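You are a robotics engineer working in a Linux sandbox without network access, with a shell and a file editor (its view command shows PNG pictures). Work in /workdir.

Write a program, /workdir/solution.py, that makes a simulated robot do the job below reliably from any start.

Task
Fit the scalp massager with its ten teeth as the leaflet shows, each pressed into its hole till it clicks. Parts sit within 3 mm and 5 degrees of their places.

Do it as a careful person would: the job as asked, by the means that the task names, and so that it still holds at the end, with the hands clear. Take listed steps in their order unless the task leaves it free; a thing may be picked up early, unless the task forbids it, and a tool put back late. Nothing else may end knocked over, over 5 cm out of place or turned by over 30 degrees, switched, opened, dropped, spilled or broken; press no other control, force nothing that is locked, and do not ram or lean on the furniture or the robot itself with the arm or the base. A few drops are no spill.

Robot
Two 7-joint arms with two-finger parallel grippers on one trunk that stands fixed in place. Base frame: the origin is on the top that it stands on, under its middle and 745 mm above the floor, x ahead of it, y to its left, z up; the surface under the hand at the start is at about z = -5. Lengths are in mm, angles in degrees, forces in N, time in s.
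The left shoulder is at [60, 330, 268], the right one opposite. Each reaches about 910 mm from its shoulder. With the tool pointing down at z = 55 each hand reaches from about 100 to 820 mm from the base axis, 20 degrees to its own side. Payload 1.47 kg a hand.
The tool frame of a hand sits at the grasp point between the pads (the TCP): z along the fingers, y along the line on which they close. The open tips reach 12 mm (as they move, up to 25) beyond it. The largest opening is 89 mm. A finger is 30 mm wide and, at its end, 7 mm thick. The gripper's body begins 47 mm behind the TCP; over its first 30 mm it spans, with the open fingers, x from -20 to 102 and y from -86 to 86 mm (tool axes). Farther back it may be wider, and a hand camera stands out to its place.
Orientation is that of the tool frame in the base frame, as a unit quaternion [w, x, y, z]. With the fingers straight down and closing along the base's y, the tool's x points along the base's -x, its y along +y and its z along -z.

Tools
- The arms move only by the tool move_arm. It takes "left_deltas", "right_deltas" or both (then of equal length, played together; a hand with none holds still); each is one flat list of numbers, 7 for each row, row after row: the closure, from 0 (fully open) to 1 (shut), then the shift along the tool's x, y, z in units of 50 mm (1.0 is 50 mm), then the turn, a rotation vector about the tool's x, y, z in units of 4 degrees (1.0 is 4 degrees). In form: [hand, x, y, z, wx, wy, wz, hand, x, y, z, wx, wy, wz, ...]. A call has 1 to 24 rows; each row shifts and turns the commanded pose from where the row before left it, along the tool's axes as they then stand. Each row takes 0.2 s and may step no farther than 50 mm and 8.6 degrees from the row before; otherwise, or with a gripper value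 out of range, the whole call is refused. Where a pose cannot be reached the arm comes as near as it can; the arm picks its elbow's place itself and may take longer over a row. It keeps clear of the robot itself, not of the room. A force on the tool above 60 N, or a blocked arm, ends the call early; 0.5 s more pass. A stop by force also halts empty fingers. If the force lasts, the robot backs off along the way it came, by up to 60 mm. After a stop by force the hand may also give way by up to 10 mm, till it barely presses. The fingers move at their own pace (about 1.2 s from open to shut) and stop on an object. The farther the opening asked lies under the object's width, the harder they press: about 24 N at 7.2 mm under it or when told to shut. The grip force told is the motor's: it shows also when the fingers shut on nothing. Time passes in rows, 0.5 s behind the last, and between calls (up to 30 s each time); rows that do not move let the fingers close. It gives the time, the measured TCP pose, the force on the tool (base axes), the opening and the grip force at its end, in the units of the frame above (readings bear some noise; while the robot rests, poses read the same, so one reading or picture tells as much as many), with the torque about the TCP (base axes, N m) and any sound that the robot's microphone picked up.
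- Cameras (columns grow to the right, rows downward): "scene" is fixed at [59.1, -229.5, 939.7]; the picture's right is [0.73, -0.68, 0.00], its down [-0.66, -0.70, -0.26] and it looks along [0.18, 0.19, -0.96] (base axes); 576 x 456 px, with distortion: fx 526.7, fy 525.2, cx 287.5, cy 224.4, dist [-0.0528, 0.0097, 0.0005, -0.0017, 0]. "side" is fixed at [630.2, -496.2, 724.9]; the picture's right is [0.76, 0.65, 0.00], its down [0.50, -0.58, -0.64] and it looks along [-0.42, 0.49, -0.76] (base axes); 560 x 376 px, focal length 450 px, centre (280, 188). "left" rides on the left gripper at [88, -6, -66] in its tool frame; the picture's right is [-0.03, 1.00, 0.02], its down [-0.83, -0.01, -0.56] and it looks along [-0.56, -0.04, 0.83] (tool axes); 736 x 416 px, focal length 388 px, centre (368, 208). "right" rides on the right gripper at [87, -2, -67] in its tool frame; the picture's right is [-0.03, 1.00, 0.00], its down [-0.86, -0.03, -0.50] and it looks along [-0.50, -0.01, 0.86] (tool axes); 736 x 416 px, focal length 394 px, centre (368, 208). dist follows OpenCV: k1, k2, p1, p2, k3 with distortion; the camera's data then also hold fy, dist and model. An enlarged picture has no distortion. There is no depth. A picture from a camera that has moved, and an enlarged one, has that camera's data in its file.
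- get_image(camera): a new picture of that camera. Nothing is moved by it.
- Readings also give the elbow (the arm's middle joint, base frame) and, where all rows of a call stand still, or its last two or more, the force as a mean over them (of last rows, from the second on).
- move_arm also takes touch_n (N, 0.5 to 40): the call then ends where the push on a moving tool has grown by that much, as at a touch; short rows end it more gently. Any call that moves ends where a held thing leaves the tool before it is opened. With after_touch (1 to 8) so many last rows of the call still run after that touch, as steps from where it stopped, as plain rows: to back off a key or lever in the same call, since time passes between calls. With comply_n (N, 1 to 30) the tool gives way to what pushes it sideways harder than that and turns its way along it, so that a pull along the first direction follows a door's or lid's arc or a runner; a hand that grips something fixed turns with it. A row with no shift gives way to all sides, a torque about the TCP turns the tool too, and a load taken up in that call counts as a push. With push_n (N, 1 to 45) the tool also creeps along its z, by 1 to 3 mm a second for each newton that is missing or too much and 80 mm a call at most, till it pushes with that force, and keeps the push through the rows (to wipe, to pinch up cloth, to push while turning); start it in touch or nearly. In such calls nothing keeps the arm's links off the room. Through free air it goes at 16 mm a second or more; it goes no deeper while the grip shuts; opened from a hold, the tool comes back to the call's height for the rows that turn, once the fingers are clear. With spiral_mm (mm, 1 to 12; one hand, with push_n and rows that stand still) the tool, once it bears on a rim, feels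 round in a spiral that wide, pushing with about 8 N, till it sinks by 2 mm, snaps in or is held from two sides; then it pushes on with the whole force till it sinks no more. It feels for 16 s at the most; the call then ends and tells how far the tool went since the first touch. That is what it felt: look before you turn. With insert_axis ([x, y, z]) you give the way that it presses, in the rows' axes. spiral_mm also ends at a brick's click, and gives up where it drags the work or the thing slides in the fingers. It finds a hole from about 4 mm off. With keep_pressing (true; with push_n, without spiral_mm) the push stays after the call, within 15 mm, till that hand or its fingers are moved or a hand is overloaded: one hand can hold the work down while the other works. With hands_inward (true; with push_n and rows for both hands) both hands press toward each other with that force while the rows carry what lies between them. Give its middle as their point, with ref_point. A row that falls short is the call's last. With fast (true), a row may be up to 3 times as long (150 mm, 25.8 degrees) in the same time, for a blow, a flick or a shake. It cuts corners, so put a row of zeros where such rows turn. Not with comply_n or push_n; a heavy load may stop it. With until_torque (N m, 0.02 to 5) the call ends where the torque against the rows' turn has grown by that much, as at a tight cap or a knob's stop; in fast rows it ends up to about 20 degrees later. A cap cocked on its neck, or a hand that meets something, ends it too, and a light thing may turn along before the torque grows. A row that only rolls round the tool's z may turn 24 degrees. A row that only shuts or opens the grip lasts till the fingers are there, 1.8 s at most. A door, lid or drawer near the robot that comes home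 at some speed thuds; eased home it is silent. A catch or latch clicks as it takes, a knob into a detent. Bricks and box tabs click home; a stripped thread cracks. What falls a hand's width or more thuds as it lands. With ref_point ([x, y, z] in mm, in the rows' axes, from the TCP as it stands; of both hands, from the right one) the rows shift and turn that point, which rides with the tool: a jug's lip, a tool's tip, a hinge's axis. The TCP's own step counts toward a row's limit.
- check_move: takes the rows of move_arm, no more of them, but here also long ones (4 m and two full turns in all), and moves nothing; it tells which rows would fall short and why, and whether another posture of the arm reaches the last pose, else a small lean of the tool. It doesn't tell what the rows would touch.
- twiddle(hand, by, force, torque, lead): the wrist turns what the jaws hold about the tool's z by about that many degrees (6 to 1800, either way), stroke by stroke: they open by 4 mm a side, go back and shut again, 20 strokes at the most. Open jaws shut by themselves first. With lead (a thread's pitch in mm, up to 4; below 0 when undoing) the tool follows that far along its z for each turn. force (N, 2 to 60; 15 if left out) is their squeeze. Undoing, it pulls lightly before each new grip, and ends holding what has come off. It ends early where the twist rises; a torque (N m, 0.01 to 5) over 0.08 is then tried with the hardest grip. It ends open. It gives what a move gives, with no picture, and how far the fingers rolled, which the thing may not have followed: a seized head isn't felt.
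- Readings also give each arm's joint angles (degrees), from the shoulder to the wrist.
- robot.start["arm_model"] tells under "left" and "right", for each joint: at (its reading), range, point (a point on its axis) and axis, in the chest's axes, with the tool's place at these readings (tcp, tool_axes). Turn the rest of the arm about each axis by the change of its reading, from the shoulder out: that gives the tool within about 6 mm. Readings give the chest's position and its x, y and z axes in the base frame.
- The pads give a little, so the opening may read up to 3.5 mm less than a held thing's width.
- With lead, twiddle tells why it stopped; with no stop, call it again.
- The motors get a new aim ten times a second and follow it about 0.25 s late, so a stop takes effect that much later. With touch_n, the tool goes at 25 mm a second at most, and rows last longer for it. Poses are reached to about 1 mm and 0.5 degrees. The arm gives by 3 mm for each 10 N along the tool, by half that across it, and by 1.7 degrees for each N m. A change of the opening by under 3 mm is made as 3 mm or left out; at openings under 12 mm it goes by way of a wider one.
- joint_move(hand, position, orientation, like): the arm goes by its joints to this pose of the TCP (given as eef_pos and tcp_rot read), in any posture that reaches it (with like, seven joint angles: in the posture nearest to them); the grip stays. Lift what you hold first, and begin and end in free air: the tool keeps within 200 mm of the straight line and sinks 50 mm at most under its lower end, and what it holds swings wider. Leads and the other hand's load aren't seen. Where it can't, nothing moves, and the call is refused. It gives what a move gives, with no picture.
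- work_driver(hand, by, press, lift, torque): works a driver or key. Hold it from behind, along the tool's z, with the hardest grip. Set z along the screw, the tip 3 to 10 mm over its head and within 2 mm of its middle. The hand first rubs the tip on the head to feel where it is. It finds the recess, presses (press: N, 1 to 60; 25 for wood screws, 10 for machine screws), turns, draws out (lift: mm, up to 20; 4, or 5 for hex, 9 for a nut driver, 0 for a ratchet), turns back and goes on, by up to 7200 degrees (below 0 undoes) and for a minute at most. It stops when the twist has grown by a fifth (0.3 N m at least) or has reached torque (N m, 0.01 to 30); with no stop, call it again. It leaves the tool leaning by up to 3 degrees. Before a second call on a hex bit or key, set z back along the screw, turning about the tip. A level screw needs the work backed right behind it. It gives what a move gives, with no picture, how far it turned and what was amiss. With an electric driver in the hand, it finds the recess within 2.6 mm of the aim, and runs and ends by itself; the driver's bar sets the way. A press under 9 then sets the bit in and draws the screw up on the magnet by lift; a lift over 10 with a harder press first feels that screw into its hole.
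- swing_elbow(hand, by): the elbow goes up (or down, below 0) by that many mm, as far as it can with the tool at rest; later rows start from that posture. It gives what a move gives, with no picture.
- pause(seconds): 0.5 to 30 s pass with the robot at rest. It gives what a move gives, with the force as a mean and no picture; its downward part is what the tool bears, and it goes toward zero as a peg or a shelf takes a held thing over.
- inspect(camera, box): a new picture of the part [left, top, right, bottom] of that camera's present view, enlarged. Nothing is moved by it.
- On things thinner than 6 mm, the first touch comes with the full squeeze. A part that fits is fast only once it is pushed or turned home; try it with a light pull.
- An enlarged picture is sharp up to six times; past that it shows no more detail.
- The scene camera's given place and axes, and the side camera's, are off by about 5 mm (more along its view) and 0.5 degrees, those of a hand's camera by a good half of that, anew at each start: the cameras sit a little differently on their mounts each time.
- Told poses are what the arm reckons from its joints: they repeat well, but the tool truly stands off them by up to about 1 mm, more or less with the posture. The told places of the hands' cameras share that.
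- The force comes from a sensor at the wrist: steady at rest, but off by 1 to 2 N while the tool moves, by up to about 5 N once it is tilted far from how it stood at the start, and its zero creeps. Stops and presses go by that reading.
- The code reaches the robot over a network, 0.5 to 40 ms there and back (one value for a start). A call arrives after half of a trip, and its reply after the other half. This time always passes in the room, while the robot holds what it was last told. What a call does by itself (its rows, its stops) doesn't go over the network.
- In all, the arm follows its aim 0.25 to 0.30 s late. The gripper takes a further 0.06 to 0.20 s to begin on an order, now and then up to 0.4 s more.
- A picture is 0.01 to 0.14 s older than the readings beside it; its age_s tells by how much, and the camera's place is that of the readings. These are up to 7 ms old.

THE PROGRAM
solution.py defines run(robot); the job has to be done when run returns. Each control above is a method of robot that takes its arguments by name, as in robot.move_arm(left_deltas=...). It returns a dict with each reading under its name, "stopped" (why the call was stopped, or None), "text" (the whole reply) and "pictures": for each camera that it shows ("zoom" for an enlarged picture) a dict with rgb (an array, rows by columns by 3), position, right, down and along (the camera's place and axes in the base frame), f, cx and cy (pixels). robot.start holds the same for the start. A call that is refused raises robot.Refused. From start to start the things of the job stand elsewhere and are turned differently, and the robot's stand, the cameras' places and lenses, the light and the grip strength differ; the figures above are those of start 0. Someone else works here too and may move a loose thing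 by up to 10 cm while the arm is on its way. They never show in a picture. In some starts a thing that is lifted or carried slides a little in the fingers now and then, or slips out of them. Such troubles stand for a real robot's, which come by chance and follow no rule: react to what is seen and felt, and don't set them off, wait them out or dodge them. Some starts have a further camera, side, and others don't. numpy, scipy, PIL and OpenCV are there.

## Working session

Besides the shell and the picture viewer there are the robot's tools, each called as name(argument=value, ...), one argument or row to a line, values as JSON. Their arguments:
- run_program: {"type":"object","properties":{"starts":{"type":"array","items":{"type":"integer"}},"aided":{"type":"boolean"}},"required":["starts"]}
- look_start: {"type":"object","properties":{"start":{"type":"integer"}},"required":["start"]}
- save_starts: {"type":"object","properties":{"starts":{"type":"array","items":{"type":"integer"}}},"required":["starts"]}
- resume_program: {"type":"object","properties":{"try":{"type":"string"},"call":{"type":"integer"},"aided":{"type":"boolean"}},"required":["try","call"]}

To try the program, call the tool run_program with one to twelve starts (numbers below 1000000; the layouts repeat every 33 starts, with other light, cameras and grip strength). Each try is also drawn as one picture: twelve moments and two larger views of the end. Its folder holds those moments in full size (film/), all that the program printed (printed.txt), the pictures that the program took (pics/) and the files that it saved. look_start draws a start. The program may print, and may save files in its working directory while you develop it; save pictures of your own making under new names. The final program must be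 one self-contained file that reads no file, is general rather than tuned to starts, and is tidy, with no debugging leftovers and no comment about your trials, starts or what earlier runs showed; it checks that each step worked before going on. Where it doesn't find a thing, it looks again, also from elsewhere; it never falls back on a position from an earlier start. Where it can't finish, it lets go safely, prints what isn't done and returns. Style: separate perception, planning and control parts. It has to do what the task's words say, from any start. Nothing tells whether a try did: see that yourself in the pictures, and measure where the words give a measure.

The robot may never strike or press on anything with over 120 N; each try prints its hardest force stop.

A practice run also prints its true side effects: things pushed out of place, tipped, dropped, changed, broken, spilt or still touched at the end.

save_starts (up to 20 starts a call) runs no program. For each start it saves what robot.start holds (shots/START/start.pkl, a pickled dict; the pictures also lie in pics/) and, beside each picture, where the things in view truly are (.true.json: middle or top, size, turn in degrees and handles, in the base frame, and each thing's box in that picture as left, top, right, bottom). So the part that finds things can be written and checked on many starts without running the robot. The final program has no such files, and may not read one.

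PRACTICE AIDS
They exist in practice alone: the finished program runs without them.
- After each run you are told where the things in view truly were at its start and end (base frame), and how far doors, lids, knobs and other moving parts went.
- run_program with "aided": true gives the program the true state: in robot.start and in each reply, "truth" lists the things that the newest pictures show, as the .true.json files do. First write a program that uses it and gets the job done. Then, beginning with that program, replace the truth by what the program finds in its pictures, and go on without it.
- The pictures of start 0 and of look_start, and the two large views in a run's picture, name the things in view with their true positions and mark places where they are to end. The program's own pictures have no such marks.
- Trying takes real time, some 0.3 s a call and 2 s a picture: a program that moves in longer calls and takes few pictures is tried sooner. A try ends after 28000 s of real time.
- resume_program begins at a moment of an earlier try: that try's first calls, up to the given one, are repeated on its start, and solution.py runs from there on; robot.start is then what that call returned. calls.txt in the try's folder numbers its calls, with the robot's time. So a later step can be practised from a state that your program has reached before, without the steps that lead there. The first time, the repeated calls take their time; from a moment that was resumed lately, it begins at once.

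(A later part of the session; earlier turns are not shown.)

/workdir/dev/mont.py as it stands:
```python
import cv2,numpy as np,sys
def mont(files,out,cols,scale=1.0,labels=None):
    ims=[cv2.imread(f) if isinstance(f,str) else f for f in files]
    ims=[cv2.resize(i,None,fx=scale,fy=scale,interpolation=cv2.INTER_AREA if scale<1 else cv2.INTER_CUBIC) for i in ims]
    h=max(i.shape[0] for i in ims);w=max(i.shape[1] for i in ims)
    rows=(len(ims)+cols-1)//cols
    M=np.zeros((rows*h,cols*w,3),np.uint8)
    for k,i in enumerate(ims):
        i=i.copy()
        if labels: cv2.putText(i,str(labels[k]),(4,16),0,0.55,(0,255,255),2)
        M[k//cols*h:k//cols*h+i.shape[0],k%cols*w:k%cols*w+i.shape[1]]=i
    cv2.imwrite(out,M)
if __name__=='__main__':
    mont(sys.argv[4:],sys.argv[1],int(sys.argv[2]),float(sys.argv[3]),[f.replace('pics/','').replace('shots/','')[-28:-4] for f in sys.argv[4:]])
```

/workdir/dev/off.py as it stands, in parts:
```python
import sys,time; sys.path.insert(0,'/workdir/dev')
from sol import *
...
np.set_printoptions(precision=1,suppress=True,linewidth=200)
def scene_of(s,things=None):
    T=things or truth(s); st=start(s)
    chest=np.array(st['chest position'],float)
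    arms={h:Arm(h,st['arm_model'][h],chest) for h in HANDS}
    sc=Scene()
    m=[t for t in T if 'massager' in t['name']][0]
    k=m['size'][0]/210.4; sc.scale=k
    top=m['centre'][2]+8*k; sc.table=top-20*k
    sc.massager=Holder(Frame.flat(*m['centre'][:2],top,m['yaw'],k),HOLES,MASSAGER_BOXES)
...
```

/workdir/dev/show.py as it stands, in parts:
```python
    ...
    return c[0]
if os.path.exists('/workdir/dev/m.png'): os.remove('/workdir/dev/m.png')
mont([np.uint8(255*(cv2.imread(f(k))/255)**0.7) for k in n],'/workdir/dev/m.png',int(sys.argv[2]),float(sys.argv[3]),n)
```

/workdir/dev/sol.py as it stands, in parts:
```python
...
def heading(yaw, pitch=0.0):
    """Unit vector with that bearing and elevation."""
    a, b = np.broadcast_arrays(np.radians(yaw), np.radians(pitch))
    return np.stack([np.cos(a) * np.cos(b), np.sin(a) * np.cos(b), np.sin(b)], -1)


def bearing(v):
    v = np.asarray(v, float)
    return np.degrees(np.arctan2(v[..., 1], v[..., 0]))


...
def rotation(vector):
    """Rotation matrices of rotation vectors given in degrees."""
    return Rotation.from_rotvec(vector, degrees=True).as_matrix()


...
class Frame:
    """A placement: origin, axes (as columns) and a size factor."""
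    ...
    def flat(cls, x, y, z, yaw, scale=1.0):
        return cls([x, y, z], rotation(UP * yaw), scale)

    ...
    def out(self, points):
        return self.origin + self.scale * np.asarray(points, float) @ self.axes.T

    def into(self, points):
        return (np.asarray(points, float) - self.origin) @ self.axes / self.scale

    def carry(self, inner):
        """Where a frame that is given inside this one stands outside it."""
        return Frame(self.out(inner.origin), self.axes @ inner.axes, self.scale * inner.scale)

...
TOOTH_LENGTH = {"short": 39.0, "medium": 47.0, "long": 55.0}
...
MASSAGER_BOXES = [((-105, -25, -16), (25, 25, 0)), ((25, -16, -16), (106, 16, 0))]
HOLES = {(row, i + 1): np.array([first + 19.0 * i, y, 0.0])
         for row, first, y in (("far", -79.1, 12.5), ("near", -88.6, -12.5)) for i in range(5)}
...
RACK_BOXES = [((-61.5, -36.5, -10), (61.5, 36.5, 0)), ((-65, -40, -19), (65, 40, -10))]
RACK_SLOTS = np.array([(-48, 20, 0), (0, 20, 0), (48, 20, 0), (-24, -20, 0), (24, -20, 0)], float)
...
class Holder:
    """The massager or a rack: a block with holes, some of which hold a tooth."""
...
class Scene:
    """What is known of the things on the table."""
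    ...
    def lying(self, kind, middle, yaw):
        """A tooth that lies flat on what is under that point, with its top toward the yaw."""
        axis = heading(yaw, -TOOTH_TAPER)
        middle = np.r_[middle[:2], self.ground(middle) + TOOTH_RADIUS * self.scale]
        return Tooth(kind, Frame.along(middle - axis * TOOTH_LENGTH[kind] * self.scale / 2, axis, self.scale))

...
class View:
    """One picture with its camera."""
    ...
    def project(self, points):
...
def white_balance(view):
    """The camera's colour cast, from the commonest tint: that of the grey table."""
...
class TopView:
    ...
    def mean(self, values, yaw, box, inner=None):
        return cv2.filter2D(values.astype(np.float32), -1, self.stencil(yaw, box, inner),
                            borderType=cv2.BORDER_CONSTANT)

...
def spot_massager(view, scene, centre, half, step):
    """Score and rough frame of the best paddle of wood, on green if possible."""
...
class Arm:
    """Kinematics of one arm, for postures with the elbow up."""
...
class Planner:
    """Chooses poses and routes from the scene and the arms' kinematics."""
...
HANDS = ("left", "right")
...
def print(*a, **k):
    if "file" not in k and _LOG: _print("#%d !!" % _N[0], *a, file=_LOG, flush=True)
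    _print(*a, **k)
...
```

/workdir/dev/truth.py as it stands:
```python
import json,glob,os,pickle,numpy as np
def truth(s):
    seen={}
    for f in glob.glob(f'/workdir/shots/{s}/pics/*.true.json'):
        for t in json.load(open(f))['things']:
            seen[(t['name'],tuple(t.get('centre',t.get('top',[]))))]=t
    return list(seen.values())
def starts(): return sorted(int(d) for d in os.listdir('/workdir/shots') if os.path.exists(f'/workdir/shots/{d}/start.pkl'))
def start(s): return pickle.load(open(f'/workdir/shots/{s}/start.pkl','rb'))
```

```bash
cd /workdir; for s in 1 2 3 10; do echo == $s; uniq runs/011_start$s/log.txt | grep -v "  F \|fingers" | cut -c1-210 | grep '^#' | head -60; done
```

```text
== 1
#0 first 0.968 [215.0 -40.0 15.0] 2.4
#0 option Option left 0.135 [246.0 -36.9 178.5 0 0 15.0] None  
#5 massager [210.2 -44.9 15.0] -117.9 0.95 [0.643 0.814]
#5 option Option left 0.206 [240.0 -17.4 116.0 345.0 0 0] None  
#8 option Option left 0.404 [241.8 3.2 116.0 75.0 0 0] None  
#11 measured [210.9 -44.7 11.6] -117.7 0.962 [0.548 0.869 0.759 0.903]
#13 option Option right 0.82 [62.2 -160.6 189.0 270.0 -15.0 0] None  
#19 rack [58.2 -198.6 10.7] [long long long medium medium] [0.51 0.697]
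#19 option Option left 0.249 [301.8 166.7 185.0 105.0 0 0] None  
#23 rack [295.5 168.1 10.7] [empty long medium empty medium] [0.72 0.477 0.928]
#23 option Option left 0.45 [107.2 -137.0 222.9 60.0 -26.0 15.0] None  
#28 option Option left 0.308 [302.8 186.2 235.2 105.0 -14.5 -3.9] None  
#31 candidate short 0.999 [205.5 158.1 -2.8] 142.5
#31 candidate short 0.964 [226.8 201.9 -2.8] 82.5
#31 candidate short 0.502 [214.3 149.4 -2.8] 120.0
#31 candidate short 0.49 [194.3 164.4 -2.8] 165.0
#32 confirm [[204.5 158.4 -2.6] -38.5 0.857 145]
#33 confirm [[227.9 201.5 -2.7] -93.2 0.893 146]
#33 option Pick left 5.4 [201.0 161.2 21.6 141.5 12.5 15.7] 24.0 [9.0 0 22.4] False
#37 lying [[204.3 157.5 -2.6] -38.2 0.127 129]
#37 !! Hole 3 of the far row: the loose tooth is not where it was.
#37 option Option left 0.063 [213.2 -25.3 235.2 120.0 -13.0 -7.5] None  
#41 option Option left 0.521 [107.2 -137.0 222.9 60.0 -26.0 15.0] None  
#44 option Option left 0.28 [302.8 186.2 235.2 105.0 -14.5 -3.9] None  
#47 candidate short 0.984 [220.5 256.9 -2.8] 127.5
#47 candidate short 0.482 [213.0 268.1 -2.8] 105.0
#47 candidate short 0.48 [229.3 248.1 -2.8] 150.0
#48 confirm [[220.3 256.8 -2.6] -55.4 0.83 141]
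#48 option Pick right 5.6 [223.3 252.5 19.8 -55.4 8.2 5.7] 24.0 [-2.4 0 22.5] False
#54 lying [[218.9 257.2 -2.3] -54.7 0.889 130]
#57 ground -0.273 [-0.5 0 0.7]
#59 grip 9.2 9.6 [-0.2 0.1 0.2] [-0.047 0.367 0.727]
#60 option Option right 1.9 [160.1 97.4 20.5 345.0 2.4 8.5] None  
#70 confirm [[156.4 101.5 -2.6] -15.0 0.93 130]
#70 option Pick right 1.8 [177.8 95.7 18.5 -15.0 15.6 57.9] 24.0 [-13.0 0 20.2] True
#74 lying [[156.9 101.7 -2.5] -15.1 0.904 158]
#77 ground -1.19 [-0.5 0.3 -0.3]
#79 grip 9.2 9.6 [-0.5 0.2 -0.9] [-0.349 -0.589 -0.187]
#80 option Option right 0.7 [254.0 0.9 45.7 227.3 -22.9 21.1] None  
#84 held [2.6 -0.312 45.2] [0.026 -0.919 -0.37] [0.757 0.342 -0.457] 0.799 77
#85 sight [far 3] [238.9 -15.0 10.8] [-1.03 0.289 -0.819] [0.327 0.902] 292
#87 held [2.4 -0.284 45.3] [-0.115 0.028 0.1] [-0.023 0.109 0.016] 0.781 82
#88 sight [far 3] [238.7 -15.2 10.5] [-0.151 -0.164 -0.249] [0.32 0.907] 276
#90 depth 6.7 [0.5 -0.2 0] [-0.001 0.829]
#92 option Option right 0.08 [238.7 -15.2 63.6 225.0 0 0] 0  
#96 sight [far 3] [238.4 -14.8 10.8] [-0.337 0.339 0.231] [0.441 0.943 0.447] 268
#98 top True [0.696 0.038 2.4]
#102   heard snap
#104 !! Hole 3 of the near row: no short tooth is in reach.
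#104 real 148.3 cpu 29.4
== 2
#0 first 0.964 [255.0 90.0 15.0] 1.8
#0 option Option right 0.19 [288.8 70.1 165.7 330.0 15.0 26.0] None  
#3 massager [252.5 105.0 15.0] -114.2 0.99 [0.625 0.504]
#3 option Option right 0.315 [282.7 129.8 103.7 330.0 7.5 13.0] None  
#6 option Option right 0.85 [299.5 75.7 92.5 300.0 26.0 15.0] None  
#9 measured [251.6 104.9 12.6] -114.8 0.999 [0.31 0.821 0.6 0.808]
#11 option Option right 0.463 [121.2 -39.4 170.9 255.0 0 0] None  
#15 rack [121.8 -74.8 11.6] [long medium long medium medium] [0.618 0.707]
#15 option Option left 0.49 [354.3 322.9 163.0 255.0 0 0] None  
#19 rack [335.7 285.3 11.6] [empty long medium empty long] [0.519 0.427 0.583]
#19 option Option right 0.41 [146.6 -111.8 223.1 330.0 15.0 26.0] None  
#21   stopped stopped in row 13 (right hand): the arm was blocked (upper arm on something outside); the commanded pose is now the measured one
#21 Traceback (most recent call last):
#21 real 34.1 cpu 9.7
== 3
#0 first 0.933 [275.0 -105.0 15.0] 3.2
#0 option Option right 0.331 [295.2 -129.8 164.8 315.0 21.2 21.2] None  
#3 massager [272.5 -106.4 15.0] -83.1 1.04 [0.66 0.839]
#3 option Option right 0.232 [276.2 -80.0 103.5 315.0 10.6 10.6] None  
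#6 option Option right 0.64 [236.0 -65.2 120.4 210.0 0 0] None  
#9 measured [273.3 -106.7 10.1] -83.0 1.05 [0.616 0.8 0.491 0.932]
#11 option Option left 0.166 [222.0 76.5 166.7 0 0 0] None  
#17 rack [264.3 90.7 9.0] [medium medium long medium long] [0.43 0.862]
#17 option Option right 0.167 [381.3 -341.9 169.2 165.0 0 0] None  
#21 rack [313.9 -324.8 9.0] [empty medium long empty long] [0.802 0.453 0.815]
#21 option Option right 0.371 [228.9 61.0 218.7 240.0 26.0 -15.0] None  
#26 candidate short 0.965 [190.5 135.7 -5.7] 0
#26 candidate short 0.934 [184.3 99.5 -5.7] 97.5
#26 candidate short 0.513 [178.0 135.7 -5.7] 15.0
#26 candidate short 0.506 [184.3 122.0 -5.7] 75.0
#27 confirm [[191.6 135.1 -5.5] 177.7 0.872 162]
#28 confirm [[184.5 101.8 -5.6] 96.2 0.934 164]
#28 !! Hole 3 of the far row: no short tooth is in reach.
#28 real 51.8 cpu 21.4
== 10
#0 first 0.921 [145.0 -5.0 15.0] 1.2
#0 option Option right 0.261 [182.5 -11.7 162.6 345.0 7.8 29.0] None  
#3 massager [142.3 4.3 15.0] -90.2 1.04 [0.647 0.72]
#3 option Option right 0.332 [158.2 35.1 101.4 330.0 7.5 13.0] None  
#6 option Option right 0.917 [205.3 4.0 90.1 330.0 15.0 26.0] None  
#9 measured [142.0 4.0 14.0] -90.2 1.04 [0.508 0.866 0.648 0.931]
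#11 option Option left 1.02 [214.3 193.5 185.0 180.0 0 15.0] None  
#18 rack [165.8 216.2 13.0] [empty long medium empty medium] [0.788 0.526 0.845]
#18 option Option right 1.14 [110.3 -170.2 186.7 240.0 -13.0 7.5] None  
#22 rack [96.5 -205.9 13.0] [long long medium medium long] [0.653 0.646]
#22 option Option right 0.565 [172.6 110.8 215.9 285.0 29.0 7.8] None  
#27 candidate short 0.991 [-0.497 203.7 -1.6] 172.5
#27 candidate short 0.957 [89.5 208.7 -1.6] 105.0
#27 candidate short 0.554 [84.5 220.0 -1.6] 127.5
#27 candidate short 0.548 [-13.0 205.0 -1.6] 157.5
#28 confirm [[0.224 203.5 -1.3] 171.9 0.858 166]
#29 confirm [[90.6 207.5 -1.4] 109.2 0.916 162]
#29 option Pick left 3.7 [-19.8 206.3 20.5 171.9 -7.7 -54.5] 24.0 [-12.7 0 20.5] True
#35 lying [[-0.406 205.1 -0.748] 171.9 0.772 170]
#38 ground -0.729 [-0.2 0 0.3]
#40 grip 9.9 10.4 [-0.1 0.1 -0.4] [0.25 0.737 0.071]
#41 option Option left 0.652 [174.8 35.9 47.1 149.8 18.0 31.2] None  
#44 held [4.9 0.397 46.4] [-0.398 -0.128 0.944] [-0.276 -0.033 0.2] 0.815 76
#45 sight [far 3] [155.7 47.5 14.6] [0.58 0.895 0.584] [0.823 0.917] 285
#47 held [5.7 0.365 45.4] [0.716 -0.032 -0.974] [-0.393 1.7 0.278] 0.825 81
#48 sight [far 3] [155.9 47.5 14.5] [0.173 -0.002 -0.067] [0.854 0.906] 281
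#50 depth 8.3 [-0.3 0.2 0.3] [-0.075 -0.219]
#52 option Option left 0.23 [155.9 47.5 69.8 120.0 0 0] 0  
#56 sight [far 3] [155.9 47.6 14.9] [0.074 0.171 0.342] [0.514 0.897 0.47] 237
#58 top True [0.159 -0.048 0.71]
#60   heard snap
#62 !! Hole 3 of the near row: no short tooth is in reach.
#62 real 95.2 cpu 19.4
```

View /workdir/runs/011_start2/film.png

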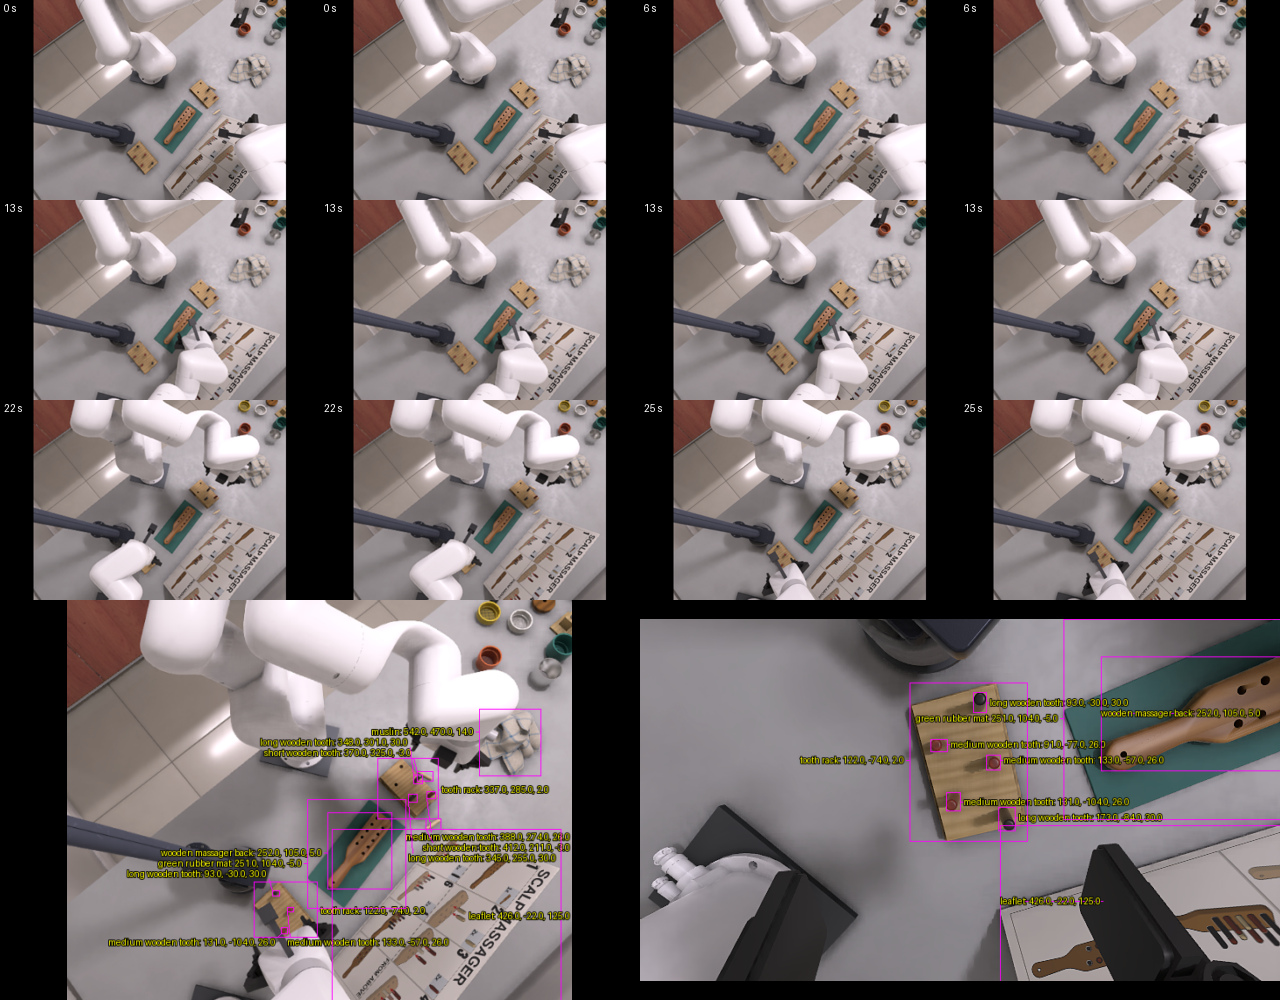

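```bash
cd /workdir/dev && cat > t3.py <<'E'
from off import *
import pickle
calls,views=pickle.load(open('/workdir/runs/011_start2/calls.pkl','rb'))
sc,P,st=scene_of(2)
for i,(n,k,r) in enumerate(calls):
    if n in('move_arm','start'): print(i,r['right_eef_pos'],r['right_joint angles'],r['right_elbow'],sc.massager.frame.into(r['right_elbow']), '|',r['left_elbow'])
print(calls[-1][2]['text'])
for s in range(33):
    sc,P,st=scene_of(s); W=sc.massager.frame; W.scale=1
    T=truth(s); mus=[t['centre'] for t in T if t['name']=='muslin']
    print(s,'yaw %.0f'%W.yaw,'leaf %.0f'%(sc.leaflet.yaw if sc.leaflet else 0),'Rsh',W.into([60,-330,0])[:2],'Relb',W.into(st['right_elbow']),'Rtcp',W.into(st['right_eef_pos']),'mus',W.into(mus[0])[:2] if mus else '', np.array(st['right_joint angles'])[:3],np.array(st['left_joint angles'])[:3])
E
python3 t3.py; python3 - <<'E'
import sys; sys.path.insert(0,'/workdir/dev')
from mont import *
n=['shots/2/pics/000_side','shots/2/pics/000_right','shots/4/pics/000_side','shots/4/pics/000_right','shots/4/pics/000_scene','shots/18/pics/000_right']
import glob
mont([np.uint8(255*(cv2.imread(glob.glob('/workdir/'+k.replace('000','*')+'.png')[0])/255)**0.7) for k in n],'/workdir/dev/m.png',2,0.9,n)
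E
```

```text
0 [455.0, 82.2, 254.0] [42.2, 19.0, 4.9, 88.3, -1.6, 72.8, -132.8] [164.1, -228.9, 528.0] [340.4  61.6 516. ] | [10.2, 224.9, 542.1]
2 [288.8, 69.7, 165.6] [38.6, 7.4, 9.3, 121.3, 32.0, 62.4, -120.2] [124.0, -268.0, 551.9] [392.9  41.7 539.9] | [10.2, 224.9, 542.1]
5 [282.5, 130.2, 103.3] [48.3, 17.7, 11.3, 117.5, 16.4, 46.5, -102.2] [144.1, -219.8, 532.0] [340.6  39.6 520. ] | [10.2, 224.9, 542.1]
8 [300.5, 76.0, 93.4] [38.5, 9.1, 13.2, 134.8, 48.5, 34.6, -109.1] [128.0, -260.0, 549.0] [383.9  42.  537. ] | [10.2, 224.9, 542.1]
13 [121.2, -40.0, 171.5] [45.7, -36.3, 30.8, 154.7, 21.1, 59.1, -14.9] [-55.0, -408.9, 531.0] [596.6 -61.2 519. ] | [10.2, 224.9, 542.1]
17 [121.4, -39.8, 171.5] [45.6, -36.2, 30.8, 154.7, 21.1, 59.1, -15.0] [-55.0, -408.9, 531.0] [596.6 -61.2 519. ] | [-44.1, 275.9, 542.0]
21 [142.2, -98.4, 210.8] [57.7, -45.7, -7.3, 159.0, 19.6, 71.0, -88.5] [-27.2, -480.0, 510.2] [649.4  -5.8 498.2] | [-44.1, 275.9, 542.0]
time: 25.1
left_eef_pos: [354.5, 322.2, 162.7]
left_tcp_rot: [0.002, 0.792, 0.611, -0.001]
left_contact_force: [0.0, 0.2, 0.1]
left_wrist_torque: [-0.04, 0.01, 0.0]
left_grip_width: 88.8
left_grasp_force: 0.1
left_joint angles: [-18.7, -32.5, 19.7, 156.2, 13.0, 55.5, 66.0]
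left_elbow: [-44.1, 275.9, 542.0]
right_eef_pos: [142.2, -98.4, 210.8]
right_tcp_rot: [-0.206, 0.382, 0.9, 0.023]
right_contact_force: [0.3, 0.0, -0.2]
right_wrist_torque: [-0.02, 0.06, -0.01]
right_grip_width: 88.8
right_grasp_force: 0.0
right_joint angles: [57.7, -45.7, -7.3, 159.0, 19.6, 71.0, -88.5]
right_elbow: [-27.2, -480.0, 510.2]
right joints allow a turn about the tool's z of: [310.0, -160.0]
the right upper arm leant on something, up to 62 N
chest position: [-0.0, -0.2, 267.8]
chest axes: [[1.0, 0.0, 0.0], [0.0, 1.0, 0.0], [0.0, 0.0, 1.0]]
hardest press of base, trunk or arm so far: 59 N
stops so far: 1
stopped in row 13 (right hand): the arm was blocked (upper arm on something outside); the commanded pose is now the measured one
0 yaw -91 leaf -99 Rsh [ 218.3 -247.2] Relb [ 369.1 -288.6  506. ] Rtcp [145.5  72.5 294.9] mus [-500.2  -49.7] [ 62.2 -39.4 -36.6] [35.3 -9.9  4.2]
1 yaw -118 leaf -105 Rsh [321.6   0. ] Relb [379.1   9.  548.3] Rtcp [-14.1 177.1 284.5] mus [-505.1   19.1] [ 55.  -20.4 -17.8] [ 74.4 -25.4 -47.3]
2 yaw -115 leaf -119 Rsh [475.4   9.8] Relb [339.8  61.4 515. ] Rtcp [-65.1 193.6 241. ] mus [-453.4  108.6] [42.2 19.   4.9] [-56.3 -32.4  18.4]
3 yaw -83 leaf -67 Rsh [ 195.4 -238.6] Relb [ 288.  -255.   539.5] Rtcp [113.3 129.6 238. ] mus [-488.5   41.9] [ 65.5 -25.  -40.1] [ 70.7 -31.1 -42.6]Traceback (most recent call last):
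  File "/workdir/dev/t3.py", line 9, in <module>
    sc,P,st=scene_of(s); W=sc.massager.frame; W.scale=1
            ~~~~~~~~^^^
  File "/workdir/dev/off.py", line 13, in scene_of
    m=[t for t in T if 'massager' in t['name']][0]
      ~~~~~~~~~~~~~~~~~~~~~~~~~~~~~~~~~~~~~~~~~^^^
IndexError: list index out of range
```

View /workdir/dev/m.png

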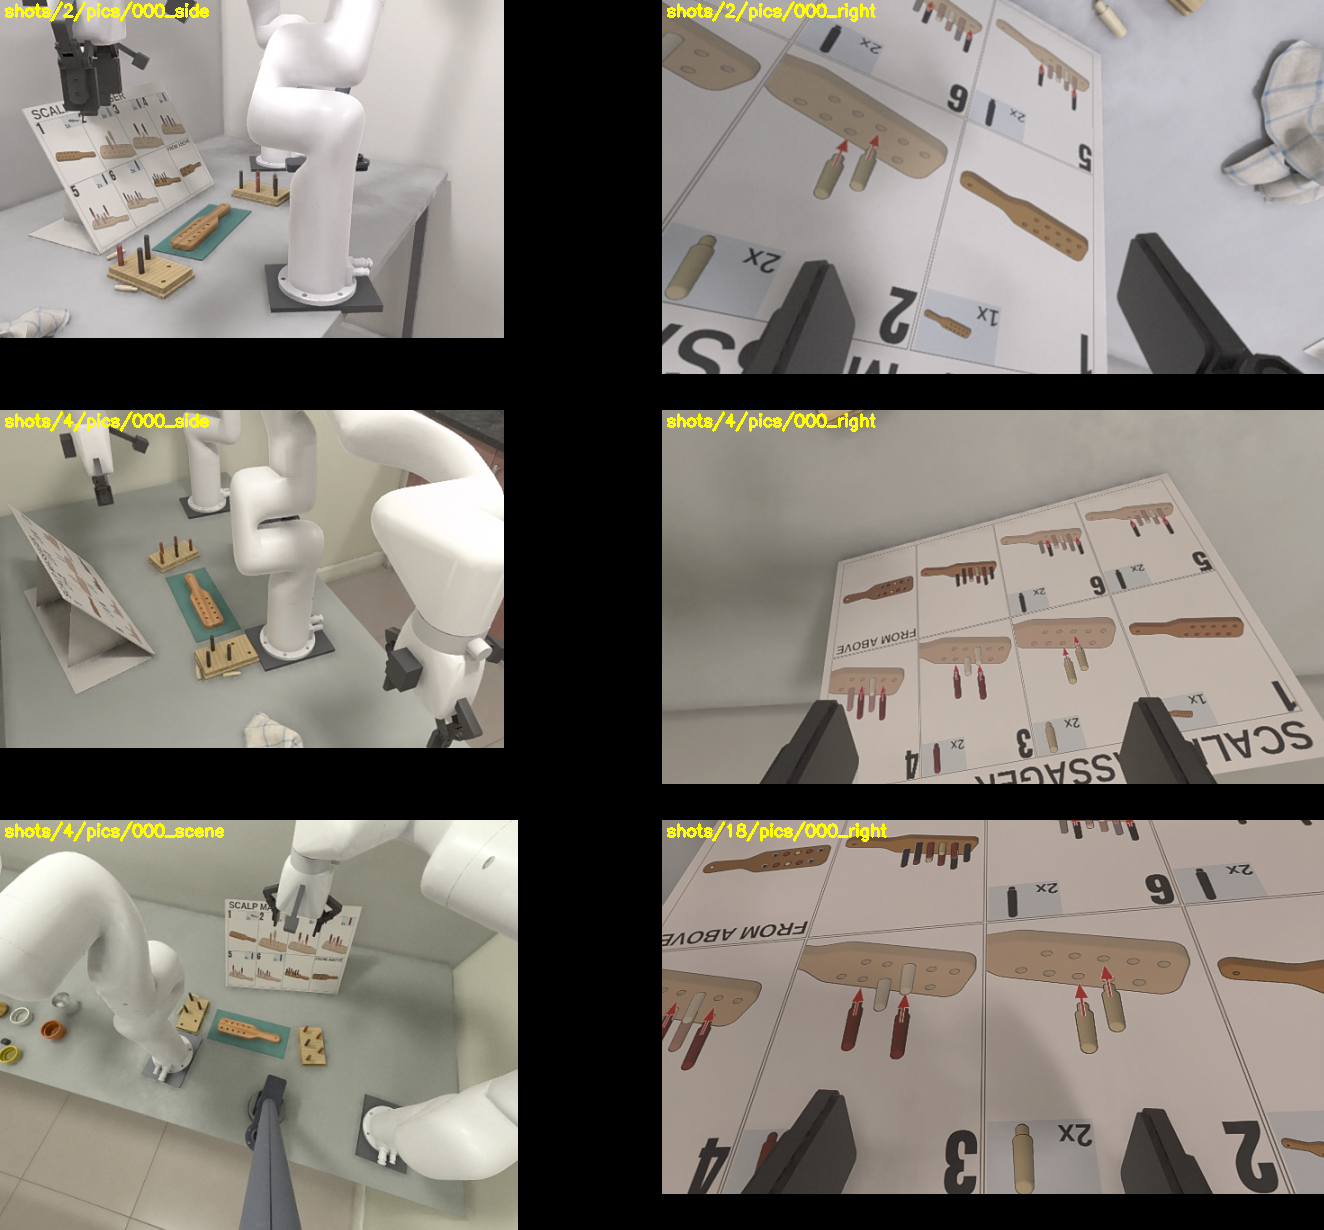

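```bash
cd /workdir/dev && cat > t4.py <<'E'
from off import *
from mont import mont
from collections import Counter
for s in starts():
    c=Counter(t['name'] for t in truth(s))
    if s<33: print(s, sum(v for k,v in c.items() if 'wooden tooth' in k), c['tooth rack'], [k for k in c if 'tooth' not in k and k not in('muslin','leaflet','green rubber mat','wooden massager back') and 'basket' not in k and 'beaker' not in k][:4], 'wooden massager back' in c, 'leaflet' in c, end=' | ')
E
python3 t4.py; cat /workdir/shots/4/pics/*side*.true.json | head -c 900
```

```text
0 10 2 [] True True | 1 10 1 [] True True | 2 10 1 [] True True | 3 10 2 [] True True | 4 10 0 ['teal soaking cup', 'yellow coarse sieve'] False True | 5 10 2 [] True True | 6 10 2 [] True True | 7 10 2 [] True True | 8 10 1 [] True True | 9 10 2 [] True True | 10 10 1 [] False True | 11 10 2 [] True True | 12 10 2 [] True True | 13 10 2 [] True True | 14 10 2 [] True True | 15 10 1 ['yellow coarse sieve'] False True | 16 9 1 ['yellow coarse sieve'] True True | 17 10 0 ['teal soaking cup', 'yellow coarse sieve'] False True | 18 10 0 ['yellow coarse sieve'] True True | 19 10 2 [] True True | 20 10 2 [] True True | 21 10 2 [] True True | 22 10 1 ['yellow coarse sieve'] True True | 23 10 1 [] True True | 24 10 2 [] True True | 25 10 1 [] True True | 26 10 1 [] True True | 27 10 0 ['yellow coarse sieve', 'teal soaking cup'] False True | 28 10 0 ['yellow coarse sieve', 'teal soaking cup'] False True | 29 10 2 [] True True | 30 10 2 [] True True | 31 10 2 [] True True | 32 10 2 [] True True | {"time_s": 0.0, "things": [{"name": "long wooden tooth", "centre": [232.0, 310.0, 29.0], "size": [10.0, 10.0, 54.0], "yaw": 83.0, "tilt": 0, "foot_top_z": [2.0, 56.0], "box": [233, 250, 239, 269]}, {"name": "medium wooden tooth",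 "centre": [261.0, -87.0, 25.0], "size": [10.0, 10.0, 46.0], "yaw": 15.0, "tilt": 0, "foot_top_z": [2.0, 48.0], "box": [177, 147, 182, 160]}, {"name": "short wooden tooth", "centre": [211.0, 378.0, -3.0], "size": [10.0, 10.0, 38.0], "yaw": -12.0, "tilt": 91, "foot_top_z": [-8.0, 3.0], "box": [248, 290, 268, 297]}, {"name": "medium wooden tooth", "centre": [270.0, -42.0, 25.0], "size": [10.0, 10.0, 46.0], "yaw": 85.0, "tilt": 0, "foot_top_z": [2.0, 48.0], "box": [177, 157, 183, 172]}, {"name": "long wooden tooth", "centre": [206.0, 348.0, 29.0], "size": [10.0, 10.0, 54.0], "yaw": 84.0, "tilt": 0, "foot_top_z": [2.0, 56.0], "box": [252, 260, 258, 279]}, {"name": "l
```

```bash
cd /workdir/dev && python3 - <<'E'
s=open('off.py').read()
a=s.index("def scene_of")
s=s[:a]+'''import pickle,os
def _massager(s,sc):
    f=f'/workdir/dev/cache/m{s}.pkl'
    if not os.path.exists(f):
        os.makedirs('/workdir/dev/cache',exist_ok=True)
        vs=[View(p) for p in start(s)['pictures'].values()]
        for v in vs: v.white=white_balance(v)
        (score,fr),v=max(((spot_massager(v,sc,(320,0),640,5),v) for v in vs),key=lambda a:a[0][0])
        score,fr=spot_massager(v,sc,fr.origin,160,1.5)
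        pickle.dump((fr.origin[:2],fr.yaw),open(f,'wb'))
    return pickle.load(open(f,'rb'))
def scene_of(s,things=None):
    T=things or truth(s); st=start(s)
    chest=np.array(st['chest position'],float)
    arms={h:Arm(h,st['arm_model'][h],chest) for h in HANDS}
    sc=Scene()
    teeth=[t for t in T if 'wooden tooth' in t['name']]
    up=[t for t in teeth if t['tilt']<20]
    k=sc.scale=float(np.mean([t['size'][2]/TOOTH_LENGTH[t['name'].split()[0]] for t in up]))
    sc.table=float(np.median([t['foot_top_z'][0] for t in up]))-10*k
    m=[t for t in T if 'massager' in t['name']]
    xy,yaw=(m[0]['centre'][:2],m[0]['yaw']) if m else _massager(s,sc)
    sc.massager=Holder(Frame.flat(*xy,sc.table+20*k,yaw,k),HOLES,MASSAGER_BOXES)
    sc.mat=(Frame.flat(*xy,sc.table+4*k,yaw),((-125,-56,-5),(125,56,0)))
    for t in T:
        if t['name']=='leaflet':
            q=t['size'][0]/420; c=np.array(t['centre'])-heading(t['yaw']+90)*t['size'][1]/2
            sc.leaflet=Frame.flat(c[0],c[1],sc.table,t['yaw'],q).carry(Frame([0,0,0],rotation([60,0,0])))
    for sign in (-1,1):
        own=[u for u in up if sign*sc.massager.frame.into(u['centre'])[0]>110]
        P=np.array([u['centre'][:2] for u in own]); best=None
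        for perm in itertools.permutations(range(5),len(own)):
            Q=RACK_SLOTS[list(perm),:2]*k; a=(P-P.mean(0))@[1,1j]; b=(Q-Q.mean(0))@[1,1j]
            z=np.sum(a*np.conj(b)); z/=abs(z); e=np.abs(a-z*b).max(); o=P.mean(0)@[1,1j]-z*(Q.mean(0)@[1,1j])
            e+=3*abs(np.cos(np.angle(z)-np.radians(yaw)))+min([1]+[abs(o-complex(*t['centre'][:2]))/30 for t in T if t['name']=='tooth rack'])+abs(sc.massager.frame.into([o.real,o.imag,0])[1])/500
            if best is None or e<best[0]: best=(e,perm,o,z)
        e,perm,o,z=best
        sc.racks.append(Holder(Frame.flat(o.real,o.imag,sc.table+19*k,np.degrees(np.angle(z)),k),dict(enumerate(RACK_SLOTS)),RACK_BOXES,{h:u['name'].split()[0] for h,u in zip(perm,own)}))
    for u in teeth:
        if u['tilt']>60: sc.loose.append(sc.lying(u['name'].split()[0],np.array(u['centre']),u['yaw']))
    return sc,Planner(arms,sc),st
'''
open('off.py','w').write(s)
E
cat > t4.py <<'E'
from off import *
from mont import mont
ims=[];names=[]
for s in [4,18,2,27,17,28,15,22,0,29,7,12]:
    sc,P,st=scene_of(s); W=sc.massager.frame; W.scale=1
    v=View(st['pictures']['scene'])
    x,y=np.meshgrid(np.arange(-500,900,3.),np.arange(550,-450,-3.))
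    pts=W.out(np.stack([x,y,0*x-20],-1)); px=v.project(pts)
    im=cv2.remap(np.uint8(v.rgb[...,::-1]),px.astype(np.float32),None,cv2.INTER_LINEAR)
    im=np.uint8(255*(im/255)**0.7)
    for X in range(-400,900,100):
        for Y in range(-400,600,100): cv2.circle(im,(int((X+500)/3),int((550-Y)/3)),2 if X in(0,600) or Y in (0,300) else 1,(0,0,255),-1)
    ims.append(im); names.append(str(s))
mont(ims,'m.png',3,1.0,names)
for s in range(33):
    sc,P,st=scene_of(s); W=sc.massager.frame; W.scale=1
    print(s,'yaw %.0f'%W.yaw,'leaf %.0f'%sc.leaflet.yaw,W.into(sc.leaflet.origin)[:2],'racks %.0f'%bearing(sc.racks[1].frame.origin-sc.racks[0].frame.origin),'Rsh',W.into([60,-330,0])[:2],'Relb',W.into(st['right_elbow'])[:2],'tcp',W.into(st['right_eef_pos'])[:2],W.into(st['left_eef_pos'])[:2])
E
python3 t4.py
```

```text
0 yaw -91 leaf -99 [ 57.2 140.6] racks -89 Rsh [ 218.3 -247.2] Relb [ 369.1 -288.6] tcp [145.5  72.5] [-173.6   73.4]
1 yaw -118 leaf -105 [-20.4 114.6] racks -123 Rsh [321.6   0. ] Relb [379.1   9. ] tcp [-14.1 177.1] [-309.8   72.5]
2 yaw -115 leaf -119 [ 34.9 115.6] racks -121 Rsh [475.4   9.8] Relb [339.8  61.4] tcp [-65.1 193.6] [-388.8  -88.7]
3 yaw -83 leaf -67 [-30.1 158. ] racks -83 Rsh [ 195.4 -238.6] Relb [ 288. -255.] tcp [113.3 129.6] [-304.4  174.8]
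4 yaw -88 leaf -75 [ 58.2 188.2] racks -86 Rsh [ 451.3 -169.9] Relb [ 384.5 -108.7] tcp [ 59.6 168.7] [-608.4 -124.4]
5 yaw -85 leaf -89 [119.1 113.6] racks -85 Rsh [ 230.2 -237. ] Relb [  91.4 -275.1] tcp [300.7  95.5] [-115.4  123.2]
6 yaw -82 leaf -78 [ 59.3 172.5] racks -81 Rsh [ 203.9 -237.7] Relb [ 309.6 -267.9] tcp [141.1 123.2] [-265.3  191.5]
7 yaw -101 leaf -91 [-17.  178.6] racks -93 Rsh [467.3 -87.4] Relb [383.8 -14.1] tcp [ 41.  239.6] [-413.6   87.3]
8 yaw -127 leaf -125 [-119.4  135.4] racks -125 Rsh [433.3 131.2] Relb [336.  160.5] tcp [-82.7 246. ] [-438.6  -67.6]
9 yaw -79 leaf -90 [ 26.1 139.6] racks -78 Rsh [ 191.5 -272.6] Relb [ 381.7 -300.4] tcp [223.7  87.4] [-150.1  123.2]
10 yaw -88 leaf -82 [  0.7 149.9] racks -99 Rsh [318.8 -96.7] Relb [259.7  13.3] tcp [ -2.2 349.6] [-406.2  168.8]
11 yaw -95 leaf -104 [-35.  117.9] racks -91 Rsh [ 227.8 -229. ] Relb [ 161.2 -225.9] tcp [326.5 164.3] [-149.3  222. ]
12 yaw -82 leaf -85 [ 84.9 162.6] racks -81 Rsh [ 206. -237.] Relb [ 342.3 -294.6] tcp [175.9  97.7] [-226.7  201.5]
13 yaw -98 leaf -99 [-90.6  91.5] racks -99 Rsh [ 477.7 -143.9] Relb [403.7 -68.5] tcp [ 77.4 205.7] [-413.4   38.1]
14 yaw -103 leaf -91 [ -5.3 135.8] racks -100 Rsh [ 469.7 -167.6] Relb [ 503.  -174.5] tcp [169.9  90.9] [-150.7   40.8]
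15 yaw -88 leaf -88 [ -7.6 186.9] racks -85 Rsh [ 523.5 -208.9] Relb [ 438.9 -107. ] tcp [149.4 203.4] [-535.8 -163.5]
16 yaw -94 leaf -72 [-28.7 125.8] racks -85 Rsh [ 542.7 -148.5] Relb [438.6 -52.6] tcp [111.7 219.2] [-515.6 -213.2]
17 yaw -100 leaf -93 [ 44.6 154.2] racks -103 Rsh [411.  -33.1] Relb [411.  -33.2] tcp [ 90.9 242.1] [-618.9  -20. ]
18 yaw -101 leaf -83 [116.3 169.6] racks -102 Rsh [496.3 -58.4] Relb [417.   14.7] tcp [ 76.7 269.6] [-547.5 -246.1]
19 yaw -92 leaf -100 [113.1 116.9] racks -97 Rsh [ 443.4 -203.7] Relb [ 396.  -162.2] tcp [ 70.9 114.5] [-360.1  153.2]
20 yaw -79 leaf -78 [127.4 112.3] racks -79 Rsh [ 124.1 -278.8] Relb [ 318.5 -316.7] tcp [234.6 101.5] [-135.   181.6]
21 yaw -111 leaf -92 [ 75.  147.2] racks -103 Rsh [462.1  -6.8] Relb [473.2 -10.2] tcp [104.9 204.2] [-274.1  107.4]
22 yaw -90 leaf -83 [ -8.7 179.7] racks -85 Rsh [ 513. -220.] Relb [ 456.  -167.8] tcp [131.3 108.3] [-547.4 -211.4]
23 yaw -102 leaf -108 [-110.7  163.5] racks -105 Rsh [350.1   2.8] Relb [346.2   6.2] tcp [  7.2 265.8] [-377.1  214.5]
24 yaw -89 leaf -109 [-66.  189.1] racks -88 Rsh [ 175.5 -146.1] Relb [354.4 -47.1] tcp [184.3 343.7] [-98. 187.]
25 yaw -97 leaf -99 [-108.9  124.4] racks -96 Rsh [365.  -10.6] Relb [257.8  81.2] tcp [-82.1 335.1] [-458.9  209. ]
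26 yaw -98 leaf -91 [ -6.2 161.7] racks -96 Rsh [463.4 -92.4] Relb [410.5 -55.4] tcp [ 56.  183.5] [-395.4  146.6]
27 yaw -84 leaf -89 [ 66.3 140.9] racks -82 Rsh [ 538.2 -241.6] Relb [ 482.6 -149.2] tcp [231.7 195.2] [-515.1 -122.3]
28 yaw -96 leaf -94 [-110.6  181.2] racks -93 Rsh [474.9 -79.8] Relb [393.8   2.1] tcp [ 74.7 281.7] [-580.5 -182.8]
29 yaw -42 leaf -34 [ 74.4 131.4] racks -48 Rsh [-284.3 -250.6] Relb [-330.  -186.6] tcp [  87.4 -113.3] [-222.5  168.9]
30 yaw -97 leaf -86 [ 69.3 138.2] racks -94 Rsh [ 484.1 -192.4] Relb [409.8 -78.8] tcp [ 94.6 205.4] [-219.6   47.8]
31 yaw -82 leaf -75 [-125.8  108.8] racks -78 Rsh [ 238.6 -277.9] Relb [ 427.5 -178.4] tcp [298.5 227.6] [-146.9   96.7]
32 yaw -85 leaf -72 [-30.1 158.2] racks -83 Rsh [ 152.7 -182. ] Relb [ 125.7 -180.7] tcp [542.1 -89.6] [-103.6  171.2]
```

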